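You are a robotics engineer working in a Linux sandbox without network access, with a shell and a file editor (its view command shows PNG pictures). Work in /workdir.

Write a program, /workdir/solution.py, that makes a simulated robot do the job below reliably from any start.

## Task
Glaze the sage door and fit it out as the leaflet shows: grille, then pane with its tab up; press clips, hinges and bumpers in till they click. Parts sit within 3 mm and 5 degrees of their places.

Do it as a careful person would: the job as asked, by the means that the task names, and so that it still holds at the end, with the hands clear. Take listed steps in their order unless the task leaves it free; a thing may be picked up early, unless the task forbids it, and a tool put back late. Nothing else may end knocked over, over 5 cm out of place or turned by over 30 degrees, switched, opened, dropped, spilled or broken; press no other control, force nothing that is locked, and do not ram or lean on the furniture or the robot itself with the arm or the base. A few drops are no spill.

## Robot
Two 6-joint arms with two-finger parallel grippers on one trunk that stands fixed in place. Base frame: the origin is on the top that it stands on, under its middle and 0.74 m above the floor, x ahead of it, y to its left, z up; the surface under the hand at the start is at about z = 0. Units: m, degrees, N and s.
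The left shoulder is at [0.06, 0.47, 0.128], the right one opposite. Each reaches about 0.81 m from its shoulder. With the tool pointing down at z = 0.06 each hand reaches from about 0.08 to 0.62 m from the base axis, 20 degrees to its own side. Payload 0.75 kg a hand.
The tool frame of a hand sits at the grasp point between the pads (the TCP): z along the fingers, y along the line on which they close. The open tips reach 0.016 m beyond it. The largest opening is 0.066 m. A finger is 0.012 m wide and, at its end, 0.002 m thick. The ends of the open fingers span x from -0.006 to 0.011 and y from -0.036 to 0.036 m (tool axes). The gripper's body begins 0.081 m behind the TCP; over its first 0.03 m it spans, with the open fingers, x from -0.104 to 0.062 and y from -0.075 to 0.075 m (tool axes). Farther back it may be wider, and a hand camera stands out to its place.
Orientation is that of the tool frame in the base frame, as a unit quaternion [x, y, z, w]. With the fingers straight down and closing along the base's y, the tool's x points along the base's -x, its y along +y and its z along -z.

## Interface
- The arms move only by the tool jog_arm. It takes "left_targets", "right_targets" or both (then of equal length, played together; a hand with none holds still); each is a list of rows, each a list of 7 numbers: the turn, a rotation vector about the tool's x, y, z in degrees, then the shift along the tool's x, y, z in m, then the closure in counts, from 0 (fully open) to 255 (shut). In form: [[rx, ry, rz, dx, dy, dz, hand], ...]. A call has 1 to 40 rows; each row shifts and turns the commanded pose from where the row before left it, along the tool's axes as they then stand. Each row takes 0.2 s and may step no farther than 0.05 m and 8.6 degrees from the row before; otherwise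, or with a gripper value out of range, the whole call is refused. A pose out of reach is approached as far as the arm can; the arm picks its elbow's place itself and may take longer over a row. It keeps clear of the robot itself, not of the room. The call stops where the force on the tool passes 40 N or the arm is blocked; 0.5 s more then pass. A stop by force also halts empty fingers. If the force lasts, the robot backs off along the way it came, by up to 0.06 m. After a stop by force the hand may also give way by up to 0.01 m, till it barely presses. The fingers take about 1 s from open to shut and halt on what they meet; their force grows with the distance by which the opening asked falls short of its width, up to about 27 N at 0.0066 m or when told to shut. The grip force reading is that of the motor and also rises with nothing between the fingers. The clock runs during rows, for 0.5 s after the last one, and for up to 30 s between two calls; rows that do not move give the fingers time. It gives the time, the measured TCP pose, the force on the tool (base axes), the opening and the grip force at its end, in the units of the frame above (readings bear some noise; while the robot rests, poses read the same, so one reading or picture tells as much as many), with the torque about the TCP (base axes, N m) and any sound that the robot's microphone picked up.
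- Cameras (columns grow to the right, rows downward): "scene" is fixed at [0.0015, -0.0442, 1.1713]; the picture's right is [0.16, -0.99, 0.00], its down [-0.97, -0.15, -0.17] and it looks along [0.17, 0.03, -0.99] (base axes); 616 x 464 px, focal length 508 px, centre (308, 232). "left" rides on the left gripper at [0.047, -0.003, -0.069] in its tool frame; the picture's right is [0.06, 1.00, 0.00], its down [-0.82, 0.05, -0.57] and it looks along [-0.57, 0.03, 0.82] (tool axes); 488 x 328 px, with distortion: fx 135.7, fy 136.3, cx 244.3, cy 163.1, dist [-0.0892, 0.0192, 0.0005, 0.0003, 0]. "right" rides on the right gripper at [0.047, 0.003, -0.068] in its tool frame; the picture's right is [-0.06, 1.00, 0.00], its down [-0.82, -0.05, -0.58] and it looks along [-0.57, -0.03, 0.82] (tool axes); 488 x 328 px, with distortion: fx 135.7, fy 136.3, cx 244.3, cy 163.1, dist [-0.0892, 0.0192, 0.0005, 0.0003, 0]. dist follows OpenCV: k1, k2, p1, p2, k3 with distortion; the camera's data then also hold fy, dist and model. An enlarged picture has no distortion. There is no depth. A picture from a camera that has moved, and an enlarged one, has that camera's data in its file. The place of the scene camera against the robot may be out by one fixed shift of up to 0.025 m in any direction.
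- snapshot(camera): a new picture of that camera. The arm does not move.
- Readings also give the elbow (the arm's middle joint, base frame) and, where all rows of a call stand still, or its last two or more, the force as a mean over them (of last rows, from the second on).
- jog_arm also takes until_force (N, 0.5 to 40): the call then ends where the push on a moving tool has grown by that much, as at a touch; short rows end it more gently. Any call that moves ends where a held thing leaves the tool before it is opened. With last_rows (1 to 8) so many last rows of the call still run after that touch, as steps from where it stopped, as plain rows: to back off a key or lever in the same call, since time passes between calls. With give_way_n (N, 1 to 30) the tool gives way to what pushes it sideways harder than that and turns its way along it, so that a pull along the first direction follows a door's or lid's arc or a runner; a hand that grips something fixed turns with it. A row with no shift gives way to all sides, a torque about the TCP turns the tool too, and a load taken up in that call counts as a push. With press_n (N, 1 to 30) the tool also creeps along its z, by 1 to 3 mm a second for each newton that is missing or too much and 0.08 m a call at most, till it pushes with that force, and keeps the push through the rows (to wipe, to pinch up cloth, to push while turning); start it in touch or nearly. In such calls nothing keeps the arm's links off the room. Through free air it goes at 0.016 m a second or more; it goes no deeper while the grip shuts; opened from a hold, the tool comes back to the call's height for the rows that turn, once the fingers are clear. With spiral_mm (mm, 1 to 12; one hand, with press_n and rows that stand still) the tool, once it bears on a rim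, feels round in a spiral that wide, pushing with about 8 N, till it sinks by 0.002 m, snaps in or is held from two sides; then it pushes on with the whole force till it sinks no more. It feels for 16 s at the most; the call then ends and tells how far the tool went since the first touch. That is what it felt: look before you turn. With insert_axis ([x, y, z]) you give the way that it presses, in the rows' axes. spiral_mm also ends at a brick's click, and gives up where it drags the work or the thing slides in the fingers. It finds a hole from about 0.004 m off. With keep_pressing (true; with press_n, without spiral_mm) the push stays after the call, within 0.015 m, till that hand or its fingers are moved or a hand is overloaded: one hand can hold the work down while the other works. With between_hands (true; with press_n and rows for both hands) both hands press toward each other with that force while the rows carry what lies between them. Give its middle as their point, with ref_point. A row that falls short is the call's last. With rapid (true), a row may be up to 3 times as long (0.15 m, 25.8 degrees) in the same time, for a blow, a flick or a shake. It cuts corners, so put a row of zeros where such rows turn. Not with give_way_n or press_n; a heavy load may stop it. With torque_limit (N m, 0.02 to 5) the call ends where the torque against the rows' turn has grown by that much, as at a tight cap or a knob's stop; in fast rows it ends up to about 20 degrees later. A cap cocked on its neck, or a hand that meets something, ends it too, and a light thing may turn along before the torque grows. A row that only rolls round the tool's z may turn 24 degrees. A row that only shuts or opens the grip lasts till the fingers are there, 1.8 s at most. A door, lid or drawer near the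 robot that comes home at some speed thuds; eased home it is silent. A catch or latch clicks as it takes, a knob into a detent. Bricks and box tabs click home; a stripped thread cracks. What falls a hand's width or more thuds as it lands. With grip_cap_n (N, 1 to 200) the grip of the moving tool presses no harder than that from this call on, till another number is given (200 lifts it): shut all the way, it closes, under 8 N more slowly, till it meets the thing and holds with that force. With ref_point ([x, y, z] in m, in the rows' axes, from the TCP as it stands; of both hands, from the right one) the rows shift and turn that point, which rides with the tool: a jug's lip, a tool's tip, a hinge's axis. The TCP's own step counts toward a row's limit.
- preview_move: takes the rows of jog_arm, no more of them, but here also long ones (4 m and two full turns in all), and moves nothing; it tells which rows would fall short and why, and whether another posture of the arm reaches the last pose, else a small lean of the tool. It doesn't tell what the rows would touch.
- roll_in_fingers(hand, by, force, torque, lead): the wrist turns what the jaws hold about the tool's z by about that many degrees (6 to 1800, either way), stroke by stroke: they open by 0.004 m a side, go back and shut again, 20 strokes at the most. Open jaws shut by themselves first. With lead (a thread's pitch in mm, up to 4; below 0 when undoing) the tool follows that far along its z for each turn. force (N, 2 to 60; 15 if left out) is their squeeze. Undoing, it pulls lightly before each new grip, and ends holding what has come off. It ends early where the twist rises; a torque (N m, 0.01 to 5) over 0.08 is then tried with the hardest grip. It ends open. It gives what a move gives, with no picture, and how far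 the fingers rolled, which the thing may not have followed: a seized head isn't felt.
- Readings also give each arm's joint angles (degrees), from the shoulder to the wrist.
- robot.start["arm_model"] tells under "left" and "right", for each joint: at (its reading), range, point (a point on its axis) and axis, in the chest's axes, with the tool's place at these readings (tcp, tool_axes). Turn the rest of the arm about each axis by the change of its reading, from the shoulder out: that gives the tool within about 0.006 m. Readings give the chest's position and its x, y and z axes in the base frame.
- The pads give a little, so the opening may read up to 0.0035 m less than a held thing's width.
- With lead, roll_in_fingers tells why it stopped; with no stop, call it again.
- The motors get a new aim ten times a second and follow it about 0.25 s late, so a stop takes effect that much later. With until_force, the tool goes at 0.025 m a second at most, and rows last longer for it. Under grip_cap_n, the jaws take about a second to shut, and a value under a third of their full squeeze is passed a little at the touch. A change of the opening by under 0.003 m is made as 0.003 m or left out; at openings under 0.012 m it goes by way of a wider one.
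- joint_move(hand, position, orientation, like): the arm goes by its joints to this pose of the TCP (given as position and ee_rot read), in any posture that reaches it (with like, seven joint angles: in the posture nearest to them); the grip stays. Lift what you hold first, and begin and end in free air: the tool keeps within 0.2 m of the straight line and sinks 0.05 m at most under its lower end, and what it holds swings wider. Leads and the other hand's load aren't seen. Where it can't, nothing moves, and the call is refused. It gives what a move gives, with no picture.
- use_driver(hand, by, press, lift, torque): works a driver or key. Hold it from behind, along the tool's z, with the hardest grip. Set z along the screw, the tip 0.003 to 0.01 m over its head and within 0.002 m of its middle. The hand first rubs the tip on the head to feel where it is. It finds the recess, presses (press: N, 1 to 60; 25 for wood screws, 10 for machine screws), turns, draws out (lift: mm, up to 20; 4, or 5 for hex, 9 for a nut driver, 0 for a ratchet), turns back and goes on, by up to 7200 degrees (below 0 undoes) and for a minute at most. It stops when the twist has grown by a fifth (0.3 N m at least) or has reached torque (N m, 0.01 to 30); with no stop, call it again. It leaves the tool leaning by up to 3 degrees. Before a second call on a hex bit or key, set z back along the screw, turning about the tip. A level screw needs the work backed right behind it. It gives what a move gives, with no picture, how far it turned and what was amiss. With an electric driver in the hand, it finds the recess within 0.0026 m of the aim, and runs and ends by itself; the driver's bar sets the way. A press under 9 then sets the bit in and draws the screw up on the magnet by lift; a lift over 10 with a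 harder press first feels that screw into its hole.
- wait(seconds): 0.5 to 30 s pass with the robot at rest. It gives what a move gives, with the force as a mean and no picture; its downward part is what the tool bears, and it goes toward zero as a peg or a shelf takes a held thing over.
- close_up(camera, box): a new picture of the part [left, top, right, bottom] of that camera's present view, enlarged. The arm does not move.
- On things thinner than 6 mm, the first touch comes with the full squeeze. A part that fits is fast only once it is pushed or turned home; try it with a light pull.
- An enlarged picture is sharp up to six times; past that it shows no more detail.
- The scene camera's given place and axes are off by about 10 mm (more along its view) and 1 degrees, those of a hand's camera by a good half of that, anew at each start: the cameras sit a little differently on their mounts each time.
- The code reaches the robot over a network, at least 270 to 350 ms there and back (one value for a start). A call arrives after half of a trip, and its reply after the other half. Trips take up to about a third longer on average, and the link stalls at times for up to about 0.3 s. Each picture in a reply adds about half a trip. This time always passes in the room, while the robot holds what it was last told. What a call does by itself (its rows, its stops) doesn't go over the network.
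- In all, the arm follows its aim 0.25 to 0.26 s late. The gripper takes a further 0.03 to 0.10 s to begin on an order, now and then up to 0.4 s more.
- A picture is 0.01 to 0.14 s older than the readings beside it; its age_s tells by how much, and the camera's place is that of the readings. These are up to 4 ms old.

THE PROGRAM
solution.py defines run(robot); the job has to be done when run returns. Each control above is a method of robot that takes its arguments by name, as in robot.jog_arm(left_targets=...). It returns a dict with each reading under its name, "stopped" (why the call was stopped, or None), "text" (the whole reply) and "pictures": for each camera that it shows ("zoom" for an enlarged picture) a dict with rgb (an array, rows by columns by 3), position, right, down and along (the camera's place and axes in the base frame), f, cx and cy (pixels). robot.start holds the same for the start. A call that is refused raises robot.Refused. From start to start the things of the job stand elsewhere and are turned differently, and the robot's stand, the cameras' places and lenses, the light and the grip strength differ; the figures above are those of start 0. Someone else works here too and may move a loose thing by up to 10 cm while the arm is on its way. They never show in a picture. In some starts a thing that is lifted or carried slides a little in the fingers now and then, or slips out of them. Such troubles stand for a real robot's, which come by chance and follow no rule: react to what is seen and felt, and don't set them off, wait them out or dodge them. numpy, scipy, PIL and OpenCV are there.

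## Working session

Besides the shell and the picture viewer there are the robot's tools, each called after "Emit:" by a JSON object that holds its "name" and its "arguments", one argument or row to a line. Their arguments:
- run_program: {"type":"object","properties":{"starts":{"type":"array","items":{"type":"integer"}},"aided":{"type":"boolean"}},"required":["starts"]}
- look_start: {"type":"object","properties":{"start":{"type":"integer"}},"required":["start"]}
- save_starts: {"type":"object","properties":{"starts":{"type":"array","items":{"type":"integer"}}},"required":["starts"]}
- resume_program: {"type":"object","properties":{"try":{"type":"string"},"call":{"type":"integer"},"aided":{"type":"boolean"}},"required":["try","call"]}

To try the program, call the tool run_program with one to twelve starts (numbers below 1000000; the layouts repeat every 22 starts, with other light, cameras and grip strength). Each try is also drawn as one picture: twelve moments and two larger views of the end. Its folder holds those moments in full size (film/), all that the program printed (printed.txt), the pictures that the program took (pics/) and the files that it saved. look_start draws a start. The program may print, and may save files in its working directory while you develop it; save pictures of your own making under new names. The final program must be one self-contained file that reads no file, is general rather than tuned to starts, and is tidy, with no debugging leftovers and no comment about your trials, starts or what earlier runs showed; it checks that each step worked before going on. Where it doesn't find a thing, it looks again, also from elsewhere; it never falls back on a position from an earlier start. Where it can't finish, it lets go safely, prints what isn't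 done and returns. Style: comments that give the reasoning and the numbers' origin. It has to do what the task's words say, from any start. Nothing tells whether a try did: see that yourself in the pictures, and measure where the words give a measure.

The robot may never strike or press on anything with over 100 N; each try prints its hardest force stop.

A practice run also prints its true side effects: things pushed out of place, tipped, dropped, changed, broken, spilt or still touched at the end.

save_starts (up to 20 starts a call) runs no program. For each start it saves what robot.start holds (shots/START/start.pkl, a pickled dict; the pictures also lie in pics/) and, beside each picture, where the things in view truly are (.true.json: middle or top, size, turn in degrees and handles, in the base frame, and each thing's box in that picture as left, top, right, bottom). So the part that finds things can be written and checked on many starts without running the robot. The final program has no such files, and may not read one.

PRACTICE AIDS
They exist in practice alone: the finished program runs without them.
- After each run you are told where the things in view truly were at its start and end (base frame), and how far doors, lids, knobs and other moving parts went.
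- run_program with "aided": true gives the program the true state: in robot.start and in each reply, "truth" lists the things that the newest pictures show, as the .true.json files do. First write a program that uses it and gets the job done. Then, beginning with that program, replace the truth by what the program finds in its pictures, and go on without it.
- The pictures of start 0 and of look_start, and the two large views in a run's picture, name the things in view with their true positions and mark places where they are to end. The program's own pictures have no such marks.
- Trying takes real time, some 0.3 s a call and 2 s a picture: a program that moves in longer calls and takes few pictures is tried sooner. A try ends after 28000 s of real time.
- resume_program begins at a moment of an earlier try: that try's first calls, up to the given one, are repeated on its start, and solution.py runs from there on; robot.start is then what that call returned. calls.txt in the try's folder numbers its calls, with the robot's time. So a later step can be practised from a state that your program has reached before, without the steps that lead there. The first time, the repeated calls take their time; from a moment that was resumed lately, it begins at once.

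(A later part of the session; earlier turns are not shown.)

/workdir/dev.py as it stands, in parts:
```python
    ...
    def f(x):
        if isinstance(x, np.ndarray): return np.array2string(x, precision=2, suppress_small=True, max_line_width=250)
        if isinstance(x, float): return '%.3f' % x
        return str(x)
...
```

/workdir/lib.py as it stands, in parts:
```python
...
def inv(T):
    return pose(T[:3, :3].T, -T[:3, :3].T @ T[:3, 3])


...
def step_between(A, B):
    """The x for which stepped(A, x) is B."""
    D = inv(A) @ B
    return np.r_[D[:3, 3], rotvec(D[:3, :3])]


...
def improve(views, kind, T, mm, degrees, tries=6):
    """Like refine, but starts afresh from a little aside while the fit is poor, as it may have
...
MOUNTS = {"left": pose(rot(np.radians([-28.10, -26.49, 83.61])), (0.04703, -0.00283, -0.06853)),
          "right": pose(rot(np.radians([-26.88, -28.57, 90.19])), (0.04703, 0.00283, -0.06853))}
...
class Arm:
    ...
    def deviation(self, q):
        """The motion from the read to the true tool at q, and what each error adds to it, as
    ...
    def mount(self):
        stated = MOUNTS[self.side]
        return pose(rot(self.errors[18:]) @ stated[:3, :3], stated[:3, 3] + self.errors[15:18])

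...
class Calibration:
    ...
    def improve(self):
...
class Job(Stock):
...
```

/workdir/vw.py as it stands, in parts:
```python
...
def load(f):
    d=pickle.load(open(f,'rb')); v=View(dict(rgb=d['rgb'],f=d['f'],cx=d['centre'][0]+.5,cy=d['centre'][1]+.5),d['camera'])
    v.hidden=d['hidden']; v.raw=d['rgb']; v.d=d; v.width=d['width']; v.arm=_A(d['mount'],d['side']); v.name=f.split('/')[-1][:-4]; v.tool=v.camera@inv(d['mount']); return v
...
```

```bash
cd /workdir; cat src/k_hands.py src/l_job.py dev.py expr.py
```

```text
# ---------------------------------------------------------------- handling a part

def likeliest(misses):
    """Where to try next for a hole that is expected at the origin, give or take 0.9 mm, and
    takes a stem from about 0.7 mm off, after these misses. Moves scatter by 0.5 mm."""
    grid = np.mgrid[-20:21, -20:21].transpose(1, 2, 0) * 0.0002
    chance = np.exp(-0.5 * (grid ** 2).sum(2) / 0.0009 ** 2)
    for miss in misses:
        chance *= 1 - 0.95 * np.exp(-(np.linalg.norm(grid - miss, axis=2) / 0.0007) ** 4)
    chance = cv2.GaussianBlur(chance, (0, 0), 3)
    return np.r_[grid[np.unravel_index(chance.argmax(), chance.shape)], 0]


class Carry:
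    """One leg of a part's way: an arm picks it up, and puts it down or into its seat."""

    def __init__(self, cell, part, hold):
        self.cell, self.part, self.kind = cell, part, part.kind
        self.arm, self.grip, self.T = hold.arm, hold.grip, hold.T
        self.held = None                # the part's pose in the tool frame

    def approach(self):
        """Brings the open fingers round the part, looking at it on the way."""
        arm, kind, grip = self.cell.use(self.arm), self.kind, self.grip
        arm.grip(grip.opening, now=False)
        arm.travel(arm.backed(self.T @ grip.pose, 0.07))
        for mm, degrees, back in ((4, 4, 0.03), (1.5, 2, 0.012)):
            view = self.cell.view_of(arm, kind, self.T)
            fit = improve([view], kind, self.T, mm, degrees)
            say('  approach', arm.robot.n, fit.merit, D6(self.T, fit.T)); keep(view, kind.name + '_ap', T=fit.T)   #dev
            if fit.merit < 0.75 * kind.good:
                raise Trouble(f"the {kind.name} isn't where it was")
            self.T = kind.at_rest(fit.T, like=self.T)
            arm.move(arm.backed(self.T @ grip.pose, back), 0.012)
        hand = self.T @ grip.pose
        for _ in range(3):
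            arm.move(up(0.003) @ hand, 0.004, touching=True)
            high, miss = arm.lower(hand), norm(apply(hand, TIP) - apply(arm.pose, TIP))
            say('  round it', arm.robot.n, D6(hand, arm.pose), arm.force)   #dev
            if miss < 0.002 or high > 0.005:
                break
        if miss > 0.003:
            self.part.failed.append(hand)
            raise Trouble(f"something keeps the fingers from the {kind.name}")

    def gripping(self):
        """Whether the opening suits the grip. The pads give, so it reads up to 3.5 mm short."""
        return self.arm.width > 0.002 if self.grip.makeshift else -0.004 < self.arm.width - self.grip.width < 0.002

    def pick(self):
        arm, kind, grip = self.arm, self.kind, self.grip
        self.approach()
        arm.grip(0)
        say('  gripped', arm.robot.n, arm.width * 1e3, D6(self.T @ grip.pose, arm.pose))   #dev
        if not self.gripping():
            self.part.failed.append(self.T @ grip.pose)
            raise Trouble(f"the fingers closed to {1000 * arm.width:.0f} mm on the {kind.name}")
        # The fingers centre the part and square it to themselves.
        x = step_between(self.T, arm.pose @ inv(grip.pose))
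        self.held = inv(stepped(np.eye(4), x * [1, 0, 1, 0, 1, 0] * (not grip.makeshift)) @ grip.pose)
        arm.load = apply(self.held, kind.body.points[::5])
        self.cell.room.boxes[self.part] = []
        start = arm.pose
        if kind in FITTINGS and self.cell.room.gap(apply(up(0.012) @ start, arm.load), only=["door"]) < 0:
            start = shift(unit(start[:3, 2] * [-1, -1, 0]) * 0.02 + 0.002 * Z) @ start      # out from under the door
            arm.move(start, 0.005, touching=True)
        if arm.move(up(0.03) @ start, 0.008, touching=True):
            raise Trouble(f"the {kind.name} didn't come up")
        arm.doubt += 3 * (kind in GLAZING)              # their weight takes the arm down by some 5 mm
        self.look_at_hold()

    def look_at_hold(self):
        """Finds how the part sits in the fingers. It can slide and turn only between their faces.
        Small turns of a round part show poorly, so it counts as unturned unless that fits badly."""
        arm, kind = self.arm, self.kind
        if not self.gripping():
            raise Trouble(f"the {kind.name} has slipped")
        if self.grip.makeshift:
            return
        T = arm.pose @ self.held
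        view = arm.look(apply(T, kind.middle), max(0.02, 0.9 * kind.radius))
        fit = improve([view], kind, T, (2, 0.3, 2), (0.5, 8, 0.5))
        say('  in hand', arm.robot.n, fit.merit, fit.share, D6(T, fit.T), 'w', arm.width * 1e3)   #dev
        if kind.round and np.degrees(abs(step_between(T, fit.T)[4])) < 5:
            fit = refine([view], kind, T, (2, 0.3, 2), 0.01)
            say('    unturned', fit.merit, fit.share, D6(T, fit.T))   #dev
        keep(view, kind.name + '_ih', T=fit.T)   #dev
        if fit.share < 0.4:
            raise Trouble(f"the {kind.name} isn't in the fingers as it was")
        self.held = inv(arm.pose) @ fit.T
        arm.load = apply(self.held, kind.body.points[::5])

    def release(self):
        """Opens the fingers and draws them back."""
        arm = self.arm
        if self.held is not None:
            self.cell.record(self.part, arm.pose @ self.held)
        arm.grip(self.grip.opening)
        self.held, arm.load = None, arm.load[:0]
        arm.move(arm.backed(arm.pose, 0.04), 0.008, touching=True)
        arm.doubt += 3 * (self.kind in GLAZING)

    def put_down(self, T):
        arm = self.arm
        arm.travel(up(0.02) @ T @ inv(self.held))
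        self.look_at_hold()
        arm.move(up(0.006) @ T @ inv(self.held), 0.008)
        arm.lower(up(-0.001) @ T @ inv(self.held))
        say('  put', arm.robot.n, D6(T, arm.pose @ self.held))   #dev
        self.release()

    def locate(self, T):
        """The seat at T as this arm sees it from here, for the door has some play in its jig."""
        arm, cell = self.arm, self.cell
        views = [arm.look(box=(64, 0, 424, 242))] + [arm.look(T[:3, 3], 0.8 * self.kind.radius) for _ in range(self.kind in FITTINGS)]
        for view in views:
            cell.hide_parts(view, self.part)
            view.hidden |= self.kind.shape.mask(view, arm.pose @ self.held, 3)
        fit = fit_edges(views, door_face, cell.door, spread((1.5, 1.5, 0.7), (0.2, 0.2, 0.4)), (4, 3, 2, 1.5, 1))
        seen = fit.T @ inv(cell.door) @ T
        say('  door', arm.robot.n, fit.share, fit.count, (seen[:3, 3] - T[:3, 3]) * 1e3)   #dev
        if self.kind in FITTINGS:       # its own holes, enlarged, count for more than the rest
            near = DOOR_FACE[np.linalg.norm(DOOR_FACE[:, :3] - apply(inv(cell.door), T[:3, 3]), axis=1) < 0.6 * self.kind.radius - 0.002 * self.kind.round]
            hole = fit_edges(views[1:], lambda eye: near, fit.T, spread((1, 1, 0.01), 0.001), (8, 5, 3, 2, 1.5))
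            if hole.share > 0.6 and hole.count > 7:
                seen = hole.T @ inv(cell.door) @ T
            say('  hole', hole.share, hole.count, (seen[:3, 3] - T[:3, 3]) * 1e3); keep(views[1], 'door', T=hole.T)   #dev
        return seen if fit.share > 0.5 else T

    def height(self, T):
        return float((self.arm.pose @ self.held)[2, 3] - T[2, 3])

    def line_up(self, T):
        """Brings the part over the mouth of its seat. Returns the seat as seen from near there."""
        arm, kind = self.arm, self.kind
        hand = up(kind.entry + 0.02) @ T @ inv(self.held)
        # First a little aside, so that the part doesn't hide its hole from the camera.
        aside = shift(unit(hand[:3, 0] * [-1, -1, 0]) * (kind in FITTINGS) * min(0.025, 2 * kind.radius)) @ hand
        arm.travel(aside if arm.margin(arm.aim(aside)) > 0 else hand)
        self.look_at_hold()
        T = self.locate(T)
        arm.move(up(kind.entry + 0.008) @ T @ inv(self.held), 0.008)
        arm.move(up(kind.entry + 0.004) @ T @ inv(self.held), 0.004)
        say('  lined up', arm.robot.n, D6(T, arm.pose @ self.held))   #dev
        return T

    def peck(self, T):
        """Lowers a fitting lightly into its hole. If it lands on the rim, it is lifted and tried a
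        little aside: dragging it would turn it in the fingers."""
        arm, entry, misses = self.arm, self.kind.entry, []
        for attempt in range(10):
            hand = shift(likeliest(misses)) @ T @ inv(self.held)
            if attempt:
                arm.follow(arm.line_to(up(0.005) @ arm.pose, 0.003) + [arm.aim(up(entry + 0.004) @ hand)] * 2, touching=True)
            arm.lower(up(entry - 0.0035) @ hand)
            end = apply(arm.pose @ self.held, -entry * Z) - T[:3, 3]
            say('  peck', arm.robot.n, end * 1e3, D6(T, arm.pose @ self.held)[3:], arm.force, arm.heard)   #dev
            if end[2] < -0.002:
                arm.lower(up(-self.height(T)) @ arm.pose)
                return True
            if end[2] < 0.0015:
                misses.append(end[:2])
        return False

    def lay_in(self, T):
        """Lowers the grille or the pane into the rebate, and feels round if an edge lands on the rim."""
        self.arm.lower(up(-0.002) @ T @ inv(self.held), 0.003)
        say('  laid', self.arm.robot.n, D6(T, self.arm.pose @ self.held))   #dev
        if self.height(T) > 0.0015:
            self.arm.feel_round()
            say('  felt', self.arm.robot.n, D6(T, self.arm.pose @ self.held))   #dev
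        return self.height(T) < 0.0015

    def insert(self, T):
        for _ in range(3):
            seen, self.arm.heard = self.line_up(T), ""
            if self.peck(seen) if self.kind in FITTINGS else self.lay_in(seen):
                say('  in', self.arm.robot.n, D6(seen, self.arm.pose @ self.held))   #dev
                self.part.clicked = "snap" in self.arm.heard
                return self.release()
            self.arm.move(up(0.02) @ self.arm.pose, 0.005, touching=True)
        raise Trouble(f"the {self.kind.name} doesn't go into its place")

    def break_off(self):
        """Takes a part that is still held back to where it came from, and gets the hand clear."""
        arm = self.arm
        if self.held is not None:
            arm.move(up(0.01) @ arm.pose, 0.005, touching=True)
            if arm.width > 0.002 or self.gripping():
                hand = self.T @ inv(self.held)
                arm.travel(up(0.02) @ hand)
                arm.lower(hand, 0.003)
        self.release()


# ---------------------------------------------------------------- the job

class Job(Stock):

    def carry(self, part, start, end, into_seat):
        """Takes a part along one leg. Returns whether that went as planned."""
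        carry = Carry(self, part, start)
        say('LEG', part.kind.name, start.arm.side, start.arm.robot.n, 'costs', start.cost, end.cost, P6(start.T), 'tilts', [round(degrees_between((h.T @ h.grip.pose)[:3, 2], -Z)) for h in (start, end)], 'w', start.grip.width, 'to', P6(end.T), into_seat)   #dev
        try:
            carry.pick()
            (carry.insert if into_seat else carry.put_down)(end.T)
            return True
        except Trouble as trouble:
            print(f"Trying again, as {trouble}.")
            say('TROUBLE', start.arm.robot.n, trouble)   #dev
            carry.break_off()
            return False

    def look_for(self, part):
        """Finds out where a part is now."""
        spot = part.middle
        if not self.examine(part):
            self.find([part.kind], spot)

    def clear_opening(self):
        """Moves fittings that lie inside the frame onto it, or the grille would shut them in."""
        for _ in range(8):
            inside = [part for part in self.parts if part.kind in FITTINGS and self.over_door(part.middle) and part.middle[2] < DOOR_TOP]
            if not inside:
                return
            cost, start, end = Planner(self, inside[0]).aside()
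            if cost == np.inf:
                break
            self.carry(inside[0], start, end, False)
            self.look_for(inside[0])
        raise Trouble("a fitting can't be taken out of the door's opening")

    def sits(self, part, T):
        """Whether a part, as last seen, lies in the seat at T, or stands in it ready to be pressed."""
        x, kind = step_between(T, part.T), part.kind
        facing = abs(wrapped(np.radians(heading((inv(T) @ part.T)[:3, 0])) * 360 / kind.symmetry)) * kind.symmetry / 360
        say('  sits?', kind.name, D6(T, part.T), np.degrees(facing))   #dev
        return (norm(x[:2]) < 0.0025 and part.T[2, 3] - T[2, 3] < (0.0018 if kind in GLAZING else kind.entry - 0.001)
                and degrees_between(part.T[:3, 2], Z) < 10 and (kind.round or facing < np.radians(3)))

    def pressing_pose(self, top, part):
        """An arm and its pose with the shut fingertips on this spot, as upright as they can be there."""
        fingers, options = finger_shape(0)[60:], []
        for arm in self.arms:
            for yaw in range(0, 360, 15):
                for tilt in range(-30, 31, 5):
                    hand = hand_pose(top, yaw, tilt)
                    q = arm.joints_for(up(0.03) @ hand)
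                    if arm.margin(q) > 5 and self.room.gap(apply(hand, np.vstack([fingers, BODY])), [part]) > 0.008:
                        slant = tilt * (1.3 - 0.3 * abs(np.cos(np.radians(yaw - heading(top - arm.shoulder)))))
                        options.append((abs(slant) + max(0, 20 - arm.margin(q)) + 4 * stretch_cost(q) + 6 * self.parked(arm)
                                        + np.degrees(norm(step_between(arm.pose, hand)[3:])) / 60, arm, hand))
        if not options:
            raise OutOfReach(f"no arm can press on the {part.kind.name}")
        return min(options, key=lambda option: option[0])[1:]

    def press_home(self, part, T):
        """Presses a fitting that stands in the seat at T till it clicks."""
        kind = part.kind
        top = (0.001, 0, kind.body.points[:, 2].max())
        arm, hand = self.pressing_pose(apply(T, top), part)
        self.use(arm).grip(0, now=False)
        arm.travel(up(0.035) @ hand)
        view = self.view_of(arm, kind, part.T)
        fit = improve([view], kind, part.T, 2, 2)
        say('  before press', arm.side, arm.robot.n, degrees_between(hand[:3, 2], -Z), fit.merit, D6(part.T, fit.T)); keep(view, kind.name + '_bp', T=fit.T)   #dev
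        if fit.merit < 0.6 * kind.good:
            return False
        hand = shift(apply(part.T, top) - apply(T, top)) @ hand
        arm.move(up(0.006) @ hand, 0.008)
        arm.heard = ""
        arm.lower(up(-0.002) @ hand)
        clicked = arm.push((24, 30, 35), "snap")
        arm.move(up(0.03) @ hand, 0.008, touching=True)
        return clicked

    def fill(self, seat):
        """Gets a part into this seat, and fast in it."""
        kind, T = seat.kind, self.door @ seat.T
        for _ in range(12):
            free = [part for part in self.parts if part.kind is kind and not part.seat]
            part = next((part for part in free if self.sits(part, T)), None)
            if part is None:
                plans = [(*Planner(self, part).toward(T), part) for part in free]
                cost, start, end, last, part = min(plans, key=lambda plan: plan[0])
                if cost == np.inf:
                    raise Trouble(f"there is no way to take a {kind.name} to its place")
                if self.carry(part, start, end, last) and last and kind in FITTINGS:
                    continue            # it is looked at before it is pressed
            elif kind in GLAZING or part.clicked or self.press_home(part, T):
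                seat.part, part.seat = part, seat
                return self.record(part, T)
            self.look_for(part)
        raise Trouble(f"a {kind.name} doesn't go home")

    def work(self):
        if not self.calibration.sightings:   #dev
            self.set_up()   #dev
            save_state(self)   #dev
        if not self.calibration.sightings:
            self.set_up()
        self.find(GLAZING, np.array([0.35, 0.42, 0.01]))
        self.find(FITTINGS, np.array([0.3, -0.25, 0.01]))
        save_state(self)   #dev
        self.clear_opening()
        for seat in self.seats:
            if not seat.part:
                say('SEAT', seat.kind.name, seat.T[:2, 3] * 1e3); save_state(self)   #dev
                self.fill(seat)


def run(robot):
    job = Job(robot)
    try:
        job.work()
    except (Trouble, robot.Refused) as trouble:
        print(f"Stopped, as {trouble}.")
    for arm in job.arms:
        job.park(arm)
    left = [seat.kind.name for seat in job.seats if not seat.part]
    print("Not in place: " + ", ".join(left) if left else "All parts are in place.")
# ---- development helpers (never part of the final program)
import pickle, time, traceback
LOG = open('log.txt', 'w')
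def say(*a):
    def f(x):
        if isinstance(x, np.ndarray): return np.array2string(x, precision=2, suppress_small=True, max_line_width=250)
        if isinstance(x, float): return '%.3f' % x
        return str(x)
    LOG.write(' '.join(f(x) for x in a) + '\n'); LOG.flush()
class Spy:
    def __init__(s, robot): s.r = robot; s.start = robot.start; s.Refused = robot.Refused; s.n = 0; s.last = robot.start; s.calls = open('mycalls.txt', 'w'); s.truth = {}
    def __getattr__(s, name):
        def call(**k):
            r = getattr(s.r, name)(**k); s.n += 1
            if name != 'close_up': s.last = r
            if 'truth' in r: s.truth = r['truth']
            opts = {a: (len(b) if a.endswith('targets') else b) for a, b in k.items()}
            side = 'left' if 'left_targets' in k else 'right'
            extra = {a: b for a, b in r.items() if a not in s.start and a not in ('truth',)}
            if 'lick' in r.get('text','') or r.get('stopped') or 'press_n' in k: extra['text'] = [l for l in r['text'].splitlines() if not l.startswith(('left_','right_','chest','time'))]
            s.calls.write(f"{s.n} {name} {opts} " + (f"t={r.get('time')} p={r.get(side+'_position')} F={r.get(side+'_ft_force')} w={r.get(side+'_width')} g={r.get(side+'_grasp_force')} stop={r.get('stopped')} {extra}" if name != 'close_up' else '') + '\n'); s.calls.flush()
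            return r
        return call
def keep(view, tag, **extra):
    d = dict(rgb=view.raw, f=view.f, centre=view.centre, camera=view.camera, hidden=view.hidden.copy(), width=view.width, side=view.arm.side, mount=view.arm.mount(), n=view.arm.robot.n, **extra)
    pickle.dump(d, open('v%03d_%s.pkl' % (view.arm.robot.n, tag), 'wb'))
_init = View.__init__
def _init2(s, picture, camera): _init(s, picture, camera); s.raw = picture['rgb']
View.__init__ = _init2
_sight = Cell.sight_door
def _sight2(s, view, rough=False):
    f = fit_door(view, s.door, rough); e = step_between(s.door, f.T)
    say('door', view.arm.side, view.arm.robot.n, 'share', f.share, f.count, 'mm', e[:3] * 1e3, 'deg', np.degrees(e[3:]))
    return _sight(s, view, rough)
Cell.sight_door = _sight2
def P6(T): return np.r_[T[:3,3]*1e3, heading(T[:3,0]), degrees_between(T[:3,2],Z), heading(T[:3,2])].round(1)
def D6(A,B): x=step_between(A,B); return np.r_[x[:3]*1e3,np.degrees(x[3:])]
def save_state(cell, name=None):
    n=cell.left.robot.n; name=name or 'state%d.pkl'%n; say('saved',name)
    pickle.dump(dict(parts=[(p.kind.name,p.T,p.seat and cell.seats.index(p.seat)) for p in getattr(cell,'parts',[])],leaflet=cell.room.boxes['leaflet'],door=cell.door, n=cell.left.robot.n, start={k: v for k, v in cell.left.robot.start.items() if k != 'pictures'},
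        arms=[{k: v for k, v in vars(a).items() if k not in ('robot', 'room')} for a in cell.arms],
        sightings=[(cell.arms.index(s[0]),) + s[1:] for s in cell.calibration.sightings]), open(name, 'wb'))
def load_state(robot, name):
    S = pickle.load(open(name, 'rb')); robot.start = S['start']; cell = globals().get('Job', Stock)(robot)
    for a, d in zip(cell.arms, S['arms']): vars(a).update(d)
    cell.calibration.door = S['door']; cell.calibration.sightings = [(cell.arms[s[0]],) + s[1:] for s in S['sightings']]; cell.fence_door()
    if 'leaflet' in S: cell.room.boxes['leaflet']=S['leaflet']
    else: cell.fence_leaflet(cell.door @ shift(JIG_HALF[0] + 0.016, -0.04, -DOOR_TOP), 0.31)
    robot.n = S['n']
    for k,T,i in S.get('parts',[]):
        p=Part(globals()[k],T); cell.record(p,T)
        if i is not None: p.seat=cell.seats[i]; p.seat.part=p
    return cell
RESUME = None
def run(robot):
    robot = Spy(robot); t0 = time.process_time()
    job = load_state(robot, RESUME) if RESUME else Job(robot)
    try:
        job.work()
    except Exception:
        say(traceback.format_exc()); print(traceback.format_exc()[-300:])
    try:
        for arm in job.arms: job.park(arm)
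    except Exception:
        say(traceback.format_exc())
    left = [seat.kind.name for seat in job.seats if not seat.part]
    print("Not in place: " + ", ".join(left) if left else "All parts are in place.", robot.n, 'calls', round(time.process_time() - t0), 's cpu')
```

```bash
cd /workdir; grep "^door" runs/031_start58/log.txt | cut -c1-150; echo; grep "^door" runs/031_start52/log.txt | cut -c1-150; ls runs/031_start58 | head -30; ls runs/031_start58/pics | head -20; cat tmp/ed.py show.py vw.py
```

```text
door left 18 share 0.996 459 mm [6.64 0.4  2.82] deg [-0.92  5.72 -0.76]
door left 20 share 0.981 473 mm [-0.37 -1.3   0.64] deg [-0.22  0.13 -0.02]
door left 22 share 0.985 386 mm [-0.05 -0.42  0.17] deg [-0.06  0.44  0.06]
door left 24 share 0.997 320 mm [-1.68 -0.67 -0.13] deg [-0.17 -0.02 -0.05]
door left 26 share 0.989 270 mm [ 0.13 -0.11  0.24] deg [-0.05 -0.17  0.01]
door left 28 share 0.981 411 mm [ 0.45  1.04 -0.25] deg [ 0.07 -0.02  0.11]
door left 30 share 0.984 313 mm [-0.27 -0.1  -0.37] deg [-0.09 -0.07  0.07]
door left 32 share 0.943 500 mm [-1.09 -0.11  0.34] deg [ 0.01  0.09 -0.21]
door left 34 share 0.958 363 mm [ 0.72 -0.22 -0.19] deg [-0.04  0.1   0.03]
door right 37 share 0.992 372 mm [-19.79 -13.29  -4.27] deg [-0.65 -0.31 -4.93]
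door right 39 share 0.998 438 mm [ 0.46 -1.48 -0.19] deg [-0.18 -0.28 -0.1 ]
door right 41 share 0.980 401 mm [ 2.51 -1.44  0.37] deg [-0.14  0.15 -0.09]
door right 43 share 0.993 300 mm [-1.43  2.99 -0.92] deg [-0.35 -0.32 -0.01]
door right 45 share 1.000 256 mm [ 1.16  2.02 -1.2 ] deg [-0.66 -0.05 -0.09]
door right 47 share 0.933 333 mm [-1.06 -2.65 -2.14] deg [0.18 0.34 0.01]
door right 49 share 0.996 240 mm [-1.91  3.18  0.48] deg [-0.38  0.24  0.03]
door right 51 share 0.924 440 mm [-0.13 -0.5   0.72] deg [0.26 0.08 0.03]
door right 53 share 0.986 340 mm [ 2.92 -0.55  0.95] deg [ 0.05  0.91 -0.02]

door left 18 share 0.986 437 mm [4.43 4.23 0.42] deg [-2.6   2.01  1.52]
door left 20 share 0.969 497 mm [-0.3   0.25  1.3 ] deg [-0.71 -0.23  0.16]
door left 22 share 0.933 541 mm [0.51 0.63 0.16] deg [0.01 0.14 0.01]
door left 24 share 0.986 278 mm [-0.86 -0.82  0.65] deg [-0.19 -0.04  0.02]
door left 26 share 0.988 252 mm [-0.13 -0.2  -0.04] deg [-0.13 -0.08  0.08]
door left 28 share 0.955 378 mm [ 0.02  0.69 -0.14] deg [-0.05 -0.02  0.12]
door left 30 share 0.941 271 mm [0.19 0.09 1.02] deg [-0.07  0.08 -0.14]
door left 32 share 0.911 483 mm [ 0.62  0.09 -0.04] deg [-0.07 -0.08  0.19]
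door left 34 share 0.955 320 mm [ 0.69 -0.76 -0.37] deg [ 0.1   0.16 -0.11]
door right 37 share 1.000 452 mm [-2.91 -9.93  1.43] deg [-0.44  0.1  -0.44]
door right 39 share 0.996 485 mm [-0.11  0.35  0.1 ] deg [-0.21 -0.05  0.13]
door right 41 share 0.963 390 mm [ 0.18 -0.46 -0.25] deg [-0.08  0.13  0.02]
door right 43 share 1.000 358 mm [-0.13  0.34  0.34] deg [ 0.05 -0.04  0.07]
door right 45 share 0.994 319 mm [0.33 0.03 0.17] deg [ 0.07 -0.06  0.02]
door right 47 share 0.969 432 mm [-0.35 -0.13 -0.07] deg [0.08 0.1  0.1 ]
door right 49 share 0.994 327 mm [-0.22 -0.18 -0.22] deg [-0.01 -0.05  0.01]
door right 51 share 0.952 481 mm [ 0.03 -0.11  0.14] deg [ 0.    0.13 -0.1 ]
door right 53 share 0.993 426 mm [0.18 0.02 0.09] deg [ 0.03  0.12 -0.01]
calls.txt
film
film.png
log.txt
mycalls.txt
pics
printed.txt
solution.py
state109.pkl
state133.pkl
state158.pkl
state55.pkl
v055_leaflet.pkl
v058_scan.pkl
v060_pane_ex.pkl
v062_pane_ex.pkl
v064_grille_ex.pkl
v066_grille_ex.pkl
v069_scan.pkl
v071_clip_ex.pkl
v073_clip_ex.pkl
v075_clip_ex.pkl
v077_clip_ex.pkl
v079_bumper_ex.pkl
v081_bumper_ex.pkl
v083_scan.pkl
v085_scan.pkl
v087_clip_ex.pkl
v089_clip_ex.pkl
v091_scan.pkl
000_left.json
000_left.png
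000_right.json
000_right.png
000_scene.json
000_scene.png
004_zoom.json
004_zoom.png
006_zoom.json
006_zoom.png
008_zoom.json
008_zoom.png
012_zoom.json
012_zoom.png
014_zoom.json
014_zoom.png
017_zoom.json
017_zoom.png
020_zoom.json
020_zoom.png
def sub(p,a,b,cnt=1):
    p='/workdir/'+p; s=open(p).read(); assert a in s,(p,a); open(p,'w').write(s.replace(a,b) if cnt==0 else s.replace(a,b,cnt))
def between(p,a,b,new):
    p='/workdir/'+p; s=open(p).read(); i=s.index(a); j=s.index(b,i) if b else len(s); open(p,'w').write(s[:i]+new+s[j:])
import sys
from vw import *
import lib
SH=dict(grille=GRILLE,pane=PANE,clip=CLIP,bumper=BUMPER,hinge=HINGE)
def overlay(v,k=1):
    m=[]; sh=[s for n,s in SH.items() if n in v.name]
    T=v.d.get('T')
    if T is not None:
        e=DOOR_FACE if (v.name.endswith('5') or 'door' in v.name or not sh) else sh[0].edges(apply(inv(T),v.camera[:3,3]))
        uv=v.pixels(e[:,:3],T); m=[(uv[v.shows(uv)],(255,0,0))]
    return draw(v,m,k)
if __name__=='__main__':
    V=[v for p in sys.argv[3:] for v in loads(p)]
    sheet([overlay(v) for v in V],int(sys.argv[1]),scale=float(sys.argv[2]))
import pickle,glob,sys; sys.path[:0]=['/workdir']
from lib import *
from PIL import Image,ImageDraw
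np.set_printoptions(precision=2,suppress=True,linewidth=200)
class _A:
    def __init__(s,m,side): s.m=m; s.side=side
    def mount(s): return s.m
def load(f):
    d=pickle.load(open(f,'rb')); v=View(dict(rgb=d['rgb'],f=d['f'],cx=d['centre'][0]+.5,cy=d['centre'][1]+.5),d['camera'])
    v.hidden=d['hidden']; v.raw=d['rgb']; v.d=d; v.width=d['width']; v.arm=_A(d['mount'],d['side']); v.name=f.split('/')[-1][:-4]; v.tool=v.camera@inv(d['mount']); return v
def loads(pat): return [load(f) for f in sorted(glob.glob(pat))]
def draw(v,marks=(),k=1,gamma=1,label=None):
    im=(255*(v.raw/255.)**gamma).astype(np.uint8); im=cv2.resize(im,None,fx=k,fy=k,interpolation=cv2.INTER_CUBIC)
    for uv,c in marks:
        for p in np.atleast_2d(uv):
            p=(p+.5)*k-.5
            if abs(p).max()<5000: cv2.circle(im,(int(round(p[0]*8)),int(round(p[1]*8))),7,c,-1,cv2.LINE_AA,3)
    cv2.putText(im,label or v.name,(3,13),0,.45,(255,255,0),1,cv2.LINE_AA); return im
def sheet(ims,cols,out='/workdir/tmp/a.png',scale=1):
    h=max(i.shape[0] for i in ims); w=max(i.shape[1] for i in ims); rows=-(-len(ims)//cols)
    S=np.zeros((rows*h,cols*w,3),np.uint8)
    for n,i in enumerate(ims):
        if i.ndim==2: i=np.dstack([i]*3)
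        S[n//cols*h:n//cols*h+i.shape[0],n%cols*w:n%cols*w+i.shape[1]]=i
    if scale!=1: S=cv2.resize(S,None,fx=scale,fy=scale,interpolation=cv2.INTER_AREA)
    Image.fromarray(S).save(out)
if __name__=='__main__':
    sheet([draw(v,gamma=float(sys.argv[4]) if len(sys.argv)>4 else 1) for v in loads(sys.argv[1])],int(sys.argv[2]),scale=float(sys.argv[3]) if len(sys.argv)>3 else 1)
def rect(v,T,xr,yr,k=4,gamma=1,grid=10):
    """plane z=0 of pose T; x to the right, y down; k px per mm"""
    x,y=np.meshgrid(np.arange(xr[0],xr[1],1/k),np.arange(yr[0],yr[1],1/k)); uv=v.pixels(np.dstack([x,y,0*x])/1000,T).astype(np.float32)
    im=cv2.remap((255*(v.raw/255.)**gamma).astype(np.uint8),uv[...,0],uv[...,1],cv2.INTER_CUBIC); o=im.copy()
    for a in range(-(-xr[0]//grid)*grid,xr[1],grid): cv2.line(o,(int((a-xr[0])*k),0),(int((a-xr[0])*k),9999),(255,0,0) if a==0 else (0,255,255),1); cv2.putText(im,str(a),(int((a-xr[0])*k)+1,10),0,.3,(255,255,0)); cv2.putText(o,str(a),(int((a-xr[0])*k)+1,10),0,.3,(255,255,0))
    for a in range(-(-yr[0]//grid)*grid,yr[1],grid): cv2.line(o,(0,int((a-yr[0])*k)),(9999,int((a-yr[0])*k)),(255,0,0) if a==0 else (0,255,255),1); cv2.putText(im,str(a),(0,int((a-yr[0])*k)),0,.3,(255,255,0)); cv2.putText(o,str(a),(0,int((a-yr[0])*k)),0,.3,(255,255,0))
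    return cv2.addWeighted(im,.7,o,.3,0)
def tri(pairs):
    A=np.zeros((3,3)); b=np.zeros(3); rays=[]
    for v,p in pairs:
        d=unit(v.camera[:3,:3]@np.r_[(np.array(p)-v.centre)/v.f,1]); M=np.eye(3)-np.outer(d,d); A+=M; b+=M@v.camera[:3,3]
    P=np.linalg.solve(A,b); return P,[round(norm(v.pixels(P)-p),1) for v,p in pairs]
```

```bash
cd /workdir; sed -n 1,17p runs/031_start58/mycalls.txt | cut -c1-200; cat lib.py | head; ls runs/031_start58/pics | sed -n 17,40p; python3 - <<'E'
import sys; sys.path[:0]=['/workdir']
from vw import *
for s in ('47','50','52','58'):
    S=pickle.load(open(sorted(glob.glob(f'runs/031_start{s}/state5*.pkl'))[0],'rb'))
    for a in S['arms']:
        e=a['errors']; print(s,a['side'],np.degrees(e[:10]),e[10:13]*1e3,np.degrees(e[13:15]),e[15:18]*1e3,np.degrees(e[18:]))
    for sg in S['sightings']:
        if sg[-1]:
            side=('left','right')[sg[0]]; x=step_between(inv(MOUNTS[side]),sg[3]); print('   ',side,x[:3]*1e3,np.degrees(x[3:]), np.sqrt(np.diag(np.linalg.inv(sg[4])))[:3]*1e3)
E
```

```text
1 jog_arm {'left_targets': 20} t=4.7 p=[0.3432, 0.4704, 0.2326] F=[1.3, -0.2, 1.1] w=0.066 g=0.0 stop=None {"left joints allow a turn about the tool's z of": [170.0, -170.0]}
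2 jog_arm {'left_targets': 1} t=6.2 p=[0.3437, 0.4703, 0.2325] F=[3.4, -0.3, 1.2] w=0.034 g=0.0 stop=None {'left_mean force': [2.18, -0.18, 1.34], 'right_mean force': [0.91, 0.34, 0.49], "left joints 
3 close_up {'camera': 'left', 'box': [199, 110, 289, 170]} 
4 jog_arm {'left_targets': 1} t=8.1 p=[0.3436, 0.4703, 0.2325] F=[1.9, 1.7, 1.3] w=0.0121 g=0.0 stop=None {'left_mean force': [2.11, 0.11, 0.89], 'right_mean force': [0.83, 0.2, 0.59], "left joints al
5 close_up {'camera': 'left', 'box': [203, 112, 285, 167]} 
6 jog_arm {'left_targets': 1} t=10.3 p=[0.3435, 0.4704, 0.2324] F=[2.1, 0.5, 0.8] w=0.0655 g=0.1 stop=None {'left_mean force': [1.75, 0.19, 0.66], 'right_mean force': [0.82, 0.25, 0.3], "left joints a
7 close_up {'camera': 'left', 'box': [174, 100, 314, 194]} 
8 jog_arm {'right_targets': 7} t=13.2 p=[0.3433, -0.4681, 0.2352] F=[1.1, 0.7, 0.7] w=0.066 g=0.0 stop=None {"right joints allow a turn about the tool's z of": [170.0, -170.0]}
9 jog_arm {'right_targets': 1} t=14.7 p=[0.3432, -0.4693, 0.2353] F=[0.9, 0.5, -0.1] w=0.034 g=0.0 stop=None {'left_mean force': [1.78, 0.35, 0.42], 'right_mean force': [0.78, 0.31, 0.32], "right join
10 close_up {'camera': 'right', 'box': [199, 110, 289, 170]} 
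11 jog_arm {'right_targets': 1} t=16.6 p=[0.3432, -0.4692, 0.2353] F=[1.2, -0.1, -0.7] w=0.0121 g=0.1 stop=None {'left_mean force': [1.23, 0.23, 0.44], 'right_mean force': [0.15, 0.11, 0.1], "right jo
12 close_up {'camera': 'right', 'box': [203, 112, 285, 167]} 
13 jog_arm {'right_targets': 1} t=18.8 p=[0.3431, -0.4695, 0.2354] F=[-0.1, -1.2, -0.1] w=0.0656 g=0.0 stop=None {'left_mean force': [1.44, 0.09, 0.21], 'right_mean force': [0.19, 0.01, -0.24], "right
14 close_up {'camera': 'right', 'box': [174, 100, 314, 194]} 
15 jog_arm {'left_targets': 18} t=23.9 p=[0.3201, 0.0678, 0.2648] F=[-2.4, 3.2, -2.5] w=0.0655 g=0.1 stop=None {"left joints allow a turn about the tool's z of": [200.0, -140.0]}
16 close_up {'camera': 'left', 'box': [64, 0, 424, 242]} 
17 jog_arm {'left_targets': 6} t=26.7 p=[0.3356, 0.1046, 0.2099] F=[3.4, -4.0, 2.3] w=0.0655 g=0.0 stop=None {"left joints allow a turn about the tool's z of": [200.0, -140.0]}
import functools
import itertools

import cv2
import numpy as np

X, Y, Z = np.eye(3)
DOWN = np.diag([-1.0, 1.0, -1.0])      # tool axes with the fingers straight down


017_zoom.json
017_zoom.png
020_zoom.json
020_zoom.png
022_zoom.json
022_zoom.png
025_zoom.json
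025_zoom.png
027_zoom.json
027_zoom.png
030_zoom.json
030_zoom.png
032_zoom.json
032_zoom.png
035_zoom.json
035_zoom.png
037_zoom.json
037_zoom.png
040_zoom.json
040_zoom.png
043_zoom.json
043_zoom.png
048_zoom.json
048_zoom.pngTraceback (most recent call last):
  File "<stdin>", line 4, in <module>
IndexError: list index out of range
```

```bash
cd /workdir; ls runs/031_start*/state*; python3 - <<'E'
import sys; sys.path[:0]=['/workdir']
from vw import *
for s in ('47','50','52','58'):
    S=pickle.load(open(sorted(glob.glob(f'runs/031_start{s}/state*.pkl'),key=lambda f:int(f.split('state')[-1][:-4]))[0],'rb'))
    for a in S['arms']:
        e=a['errors']; print(s,a['side'],np.degrees(e[:10]),e[10:13]*1e3,np.degrees(e[13:15]),e[15:18]*1e3,np.degrees(e[18:]))
    for sg in S['sightings']:
        if sg[-1]:
            side=('left','right')[sg[0]]; x=step_between(inv(MOUNTS[side]),sg[3]); print('   ',side,x[:3]*1e3,np.degrees(x[3:]), np.sqrt(np.diag(np.linalg.inv(sg[4])))[:3]*1e3)
E
```

```text
runs/031_start47/state119.pkl
runs/031_start47/state145.pkl
runs/031_start47/state172.pkl
runs/031_start47/state208.pkl
runs/031_start47/state261.pkl
runs/031_start47/state61.pkl
runs/031_start50/state140.pkl
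runs/031_start50/state160.pkl
runs/031_start50/state187.pkl
runs/031_start50/state212.pkl
runs/031_start50/state244.pkl
runs/031_start50/state276.pkl
runs/031_start50/state308.pkl
runs/031_start50/state340.pkl
runs/031_start50/state420.pkl
runs/031_start50/state55.pkl
runs/031_start52/state135.pkl
runs/031_start52/state161.pkl
runs/031_start52/state188.pkl
runs/031_start52/state220.pkl
runs/031_start52/state250.pkl
runs/031_start52/state55.pkl
runs/031_start58/state109.pkl
runs/031_start58/state133.pkl
runs/031_start58/state158.pkl
runs/031_start58/state55.pkl
47 left [ 0.02  0.08  0.08 -1.14  0.47 -2.55 -0.02 -0.01  0.01 -0.13] [ 0.09 -0.86  0.11] [0.   0.13] [ 7.46 -2.77 -4.74] [ 0.26 -0.7   0.08]
47 right [ 0.07 -0.   -0.34  0.6  -0.74 -3.06 -0.   -0.02 -0.16 -0.09] [-0.09  0.86 -0.51] [-0.06  0.19] [ 1.87  0.93 -0.1 ] [-0.24 -0.22 -0.26]
    left [-6.61  3.18  5.57] [-0.14  0.4  -0.01] [0.19 0.31 0.34]
    left [-7.04  3.2   6.3 ] [-0.39  0.52 -0.11] [0.42 0.16 0.87]
    left [-6.5   3.25  5.28] [-0.08  0.46 -0.03] [0.17 0.52 0.31]
    right [-1.66 -1.53  0.56] [0.09 0.08 0.12] [0.15 0.28 0.3 ]
    right [-2.11 -1.45  1.46] [0.44 0.04 0.25] [0.35 0.17 0.78]
    right [-1.51 -1.47  0.07] [0.19 0.14 0.29] [0.16 0.46 0.24]
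50 left [ 0.75  0.58 -0.47 -1.2  -1.11 -0.62  0.01 -0.07 -0.05 -0.06] [ 0.8  -2.03 -1.06] [ 0.42 -0.5 ] [-2.26 -4.73 -6.65] [-0.01  0.22 -0.46]
50 right [ 1.11  0.02 -0.16 -4.41 -0.45  4.41  0.    0.01  0.02 -0.11] [-0.8   2.03 -1.02] [-0.2  -0.09] [ 7.4  -2.6  -8.82] [-0.02  0.35  0.51]
    left [1.8  4.4  6.85] [ 0.08 -0.37  0.54] [0.14 0.19 0.34]
    left [1.39 4.49 7.84] [ 0.09 -0.47  0.67] [0.31 0.2  0.83]
    left [1.98 4.39 6.24] [ 0.08 -0.27  0.49] [0.15 0.4  0.28]
    right [-7.96  3.1   8.81] [ 0.22 -0.45 -0.45] [0.17 0.32 0.35]
    right [-8.36  3.17  9.49] [ 0.46 -0.52 -0.22] [0.4  0.17 0.88]
    right [-7.8   2.98  8.23] [-0.11 -0.37 -0.56] [0.14 0.47 0.26]
52 left [ 0.45  0.27 -0.12 -3.29  2.42  1.75 -0.02 -0.04  0.03 -0.04] [-0.54 -1.33  0.31] [0.04 0.17] [-1.97 -0.83 -0.48] [-0.73 -0.26 -0.23]
52 right [ 0.2   0.03  0.48  0.83 -0.77  0.11 -0.01  0.03 -0.16 -0.07] [0.54 1.33 0.36] [-0.13 -0.26] [ 6.32 -0.7  -6.71] [ 0.06 -0.26  0.35]
    left [ 2.23 -0.17  0.93] [ 0.9  -0.    0.36] [0.14 0.22 0.27]
    left [ 1.62 -0.22  2.32] [ 0.54 -0.01  0.19] [0.3  0.21 0.76]
    left [ 2.29 -0.11  0.61] [1.03 0.06 0.35] [0.15 0.39 0.23]
    right [-6.04  1.1   7.15] [ 0.04  0.03 -0.37] [0.15 0.29 0.33]
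    right [-6.87  1.16  8.8 ] [ 0.32 -0.03 -0.16] [0.41 0.18 0.9 ]
    right [-5.97  1.1   6.86] [-0.02  0.15 -0.31] [0.14 0.49 0.26]
58 left [ 1.8   0.24 -0.45 -5.26 -2.65  2.25 -0.   -0.06 -0.1  -0.12] [-4.19 -1.17 -1.46] [0.26 0.14] [ 2.79 -0.37  1.64] [0.   0.62 0.12]
58 right [-0.1   0.02  0.01  0.67 -0.22 -3.19 -0.03 -0.07  0.9  -0.03] [4.19 1.17 3.89] [0.12 0.82] [-9.27  0.58  2.7 ] [ 0.63 -0.75  0.06]
    left [-3.62  0.53 -1.85] [ 0.07 -0.64  0.07] [0.17 0.38 0.32]
    left [-4.25  0.5  -0.73] [-0.1  -0.71 -0.08] [0.36 0.16 0.78]
    left [-3.48  0.58 -2.27] [ 0.36 -0.66 -0.02] [0.16 0.44 0.23]
    right [10.03  0.13 -1.8 ] [-0.67 -0.11 -0.11] [0.14 0.2  0.26]
    right [ 9.44  0.13 -0.08] [-0.61 -0.22 -0.19] [0.24 0.18 0.74]
    right [10.06  0.11 -2.22] [-0.77  0.16 -0.06] [0.18 0.36 0.21]
```

```bash
cd /workdir; python3 build.py >/dev/null; cat build.py; cat > tmp/t_cal2.py <<'E'
import sys; sys.path[:0]=['/workdir']
from vw import *
import lib
class Rb:
    def __init__(s,start): s.start=start
def load_cell(f):
    S=pickle.load(open(f,'rb')); cell=Job(Rb(S['start']))
    for a,d in zip(cell.arms,S['arms']): vars(a).update(d)
    cell.calibration.door=S['door']; cell.calibration.sightings=[(cell.arms[s[0]],)+s[1:] for s in S['sightings']]
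    return cell
def resid(cell,verbose=True):
    out=[]
    for arm,q,read,seen,weight,fingers in cell.calibration.sightings:
        tool=arm.deviation(q)[0]@read; thing=tool@arm.mount()@seen
        m=step_between(thing,tool if fingers else cell.door); out.append(m@weight@m)
        if verbose: print(arm.side,fingers,m[:3]*1e3,np.degrees(m[3:]),round(m@weight@m,1),np.degrees(q).round())
    return np.array(out)
if __name__=='__main__':
    cell=load_cell(sys.argv[1]); resid(cell)
    for _ in range(30): cell.calibration.improve()
    print(); resid(cell)
    for a in cell.arms:
        e=a.errors; print(a.side,np.degrees(e[:10]),e[10:13]*1e3,np.degrees(e[13:15]),e[15:18]*1e3,np.degrees(e[18:]))
E
python3 tmp/t_cal2.py runs/031_start58/state55.pkl
```

```text
import sys,glob
parts=sorted(glob.glob('src/*.py'))
s=''.join(open(p).read() for p in parts)
clean=''.join(l for l in s.splitlines(True) if not l.rstrip().endswith('#dev'))
open('lib.py','w').write(clean)
if len(sys.argv)>1:
    for extra in sys.argv[1:]: s+='\n\n'+open(extra).read()
else: s=clean
open('solution.py','w').write(s)
compile(s,'solution.py','exec')
left True [ 0.1  -0.06 -0.34] [-0.07  0.01 -0.19] 1.4 [ -1. -14. 104.   1.  90.  -1.]
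left True [ 0.72 -0.02 -1.47] [ 0.1   0.08 -0.03] 4.4 [ -1. -14. 104.   1.  90.  -1.]
left True [-0.03 -0.11  0.08] [-0.36  0.03 -0.1 ] 0.6 [ -1. -14. 104.   1.  90.  -1.]
right True [ 0.1   0.07 -0.38] [0.04 0.86 0.05] 5.8 [ -0. -14. 104.   0.  90.  -0.]
right True [ 0.69  0.09 -2.11] [-0.02  0.97  0.13] 14.6 [ -0. -14. 104.   0.  90.   0.]
right True [0.07 0.09 0.04] [ 0.14  0.59 -0.  ] 3.2 [ -0. -14. 104.   0.  90.   0.]
left False [ 0.16 -0.4  -0.03] [ 0.09  0.09 -0.04] 1.8 [53. 20. 66. -0. 95. 33.]
left False [-0.03 -0.03 -0.17] [-0.04  0.01  0.04] 0.5 [50. 19. 72.  5. 92.  0.]
left False [-0.12  0.3  -0.13] [ 0.02 -0.34 -0.03] 3.8 [ 47.  19.  74.   5.  89. -50.]
left False [ 0.24 -0.03  0.21] [-0.03  0.05  0.06] 1.3 [49.  7. 94.  5. 82. 67.]
left False [ 0.05  0.07 -0.05] [-0.03  0.1   0.02] 0.5 [ 50.  10.  91.   5.  82. 123.]
left False [-0.25 -0.14  0.09] [-0.   -0.01 -0.02] 0.9 [ 54.   3. 106.  13.  45. -18.]
left False [ 0.18  0.15 -0.1 ] [ 0.09  0.03 -0.08] 1.6 [ 50.  46.  35.  -6. 118. -36.]
left False [ 0.2  -0.17 -0.19] [-0.03 -0.01  0.04] 1.0 [ 69. -16. 132. -31.  47.  64.]
left False [-0.52  0.13  0.17] [ 0.03 -0.11 -0.03] 3.5 [  44.   21.   76.    6.   86. -108.]
right False [0.24 0.02 0.37] [ 0.02  0.23 -0.04] 2.3 [ 60.  42.  30.  -7. 102.  38.]
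right False [ 0.41  0.87 -0.17] [-0.13  0.36 -0.02] 11.9 [ 59.  40.  39.  -1. 102.  12.]
right False [-0.96  1.03 -0.82] [-0.38 -0.39  0.03] 27.4 [ 56.  38.  46.  -1.  97. -35.]
right False [ 0.5  -0.81  0.62] [0.66 0.4  0.01] 21.3 [59. 21. 75. -1. 84. 83.]
right False [-0.74 -1.93  1.07] [0.89 0.05 0.04] 45.0 [ 60.  24.  69.  -2.  86. 138.]
right False [-0.16  0.05  0.73] [-0.23  0.04 -0.01] 8.3 [65. 18. 86. -2. 47.  2.]
right False [ 0.77 -0.73  0.93] [0.52 0.31 0.06] 12.3 [ 40.  51.  27.  17. 111.  68.]
right False [ 0.16  0.13 -0.12] [-0.12 -0.02 -0.  ] 1.2 [ 72.  -4. 121. -29.  35.  48.]
right False [-2.64  0.47 -0.94] [-0.03 -0.89  0.02] 97.4 [ 54.  38.  49.  -1.  93. -93.]

left True [ 0.1  -0.06 -0.34] [-0.07  0.01 -0.19] 1.4 [ -1. -14. 104.   1.  90.  -1.]
left True [ 0.72 -0.02 -1.47] [ 0.1   0.08 -0.03] 4.4 [ -1. -14. 104.   1.  90.  -1.]
left True [-0.03 -0.11  0.08] [-0.36  0.03 -0.1 ] 0.6 [ -1. -14. 104.   1.  90.  -1.]
right True [ 0.1   0.07 -0.38] [0.04 0.86 0.05] 5.8 [ -0. -14. 104.   0.  90.  -0.]
right True [ 0.69  0.09 -2.11] [-0.03  0.97  0.13] 14.6 [ -0. -14. 104.   0.  90.   0.]
right True [0.07 0.09 0.04] [ 0.14  0.59 -0.  ] 3.2 [ -0. -14. 104.   0.  90.   0.]
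left False [ 0.16 -0.4  -0.03] [ 0.09  0.09 -0.04] 1.8 [53. 20. 66. -0. 95. 33.]
left False [-0.03 -0.03 -0.17] [-0.04  0.01  0.04] 0.5 [50. 19. 72.  5. 92.  0.]
left False [-0.12  0.3  -0.13] [ 0.02 -0.34 -0.03] 3.8 [ 47.  19.  74.   5.  89. -50.]
left False [ 0.24 -0.03  0.21] [-0.03  0.05  0.06] 1.3 [49.  7. 94.  5. 82. 67.]
left False [ 0.05  0.07 -0.05] [-0.03  0.1   0.02] 0.5 [ 50.  10.  91.   5.  82. 123.]
left False [-0.25 -0.14  0.09] [-0.   -0.01 -0.02] 0.9 [ 54.   3. 106.  13.  45. -18.]
left False [ 0.18  0.15 -0.1 ] [ 0.09  0.03 -0.08] 1.6 [ 50.  46.  35.  -6. 118. -36.]
left False [ 0.2  -0.17 -0.19] [-0.03 -0.01  0.04] 1.0 [ 69. -16. 132. -31.  47.  64.]
left False [-0.52  0.13  0.17] [ 0.03 -0.11 -0.03] 3.5 [  44.   21.   76.    6.   86. -108.]
right False [0.25 0.01 0.37] [ 0.03  0.23 -0.04] 2.3 [ 60.  42.  30.  -7. 102.  38.]
right False [ 0.41  0.86 -0.17] [-0.12  0.36 -0.02] 11.8 [ 59.  40.  39.  -1. 102.  12.]
right False [-0.95  1.03 -0.82] [-0.38 -0.39  0.03] 27.1 [ 56.  38.  46.  -1.  97. -35.]
right False [ 0.51 -0.81  0.62] [0.66 0.4  0.01] 21.5 [59. 21. 75. -1. 84. 83.]
right False [-0.73 -1.93  1.08] [0.89 0.05 0.04] 45.0 [ 60.  24.  69.  -2.  86. 138.]
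right False [-0.15  0.05  0.74] [-0.23  0.04 -0.01] 8.2 [65. 18. 86. -2. 47.  2.]
right False [ 0.78 -0.74  0.93] [0.52 0.31 0.06] 12.6 [ 40.  51.  27.  17. 111.  68.]
right False [ 0.16  0.13 -0.12] [-0.12 -0.02 -0.  ] 1.2 [ 72.  -4. 121. -29.  35.  48.]
right False [-2.63  0.46 -0.94] [-0.03 -0.89  0.02] 96.8 [ 54.  38.  49.  -1.  93. -93.]
left [ 1.8   0.24 -0.45 -5.26 -2.65  2.25 -0.   -0.06 -0.1  -0.12] [-4.19 -1.18 -1.46] [0.26 0.14] [ 2.79 -0.37  1.64] [0.   0.62 0.12]
right [-0.1   0.01  0.02  0.67 -0.22 -3.19 -0.03 -0.07  0.9  -0.03] [4.19 1.18 3.88] [0.12 0.82] [-9.27  0.58  2.7 ] [ 0.63 -0.75  0.06]
```

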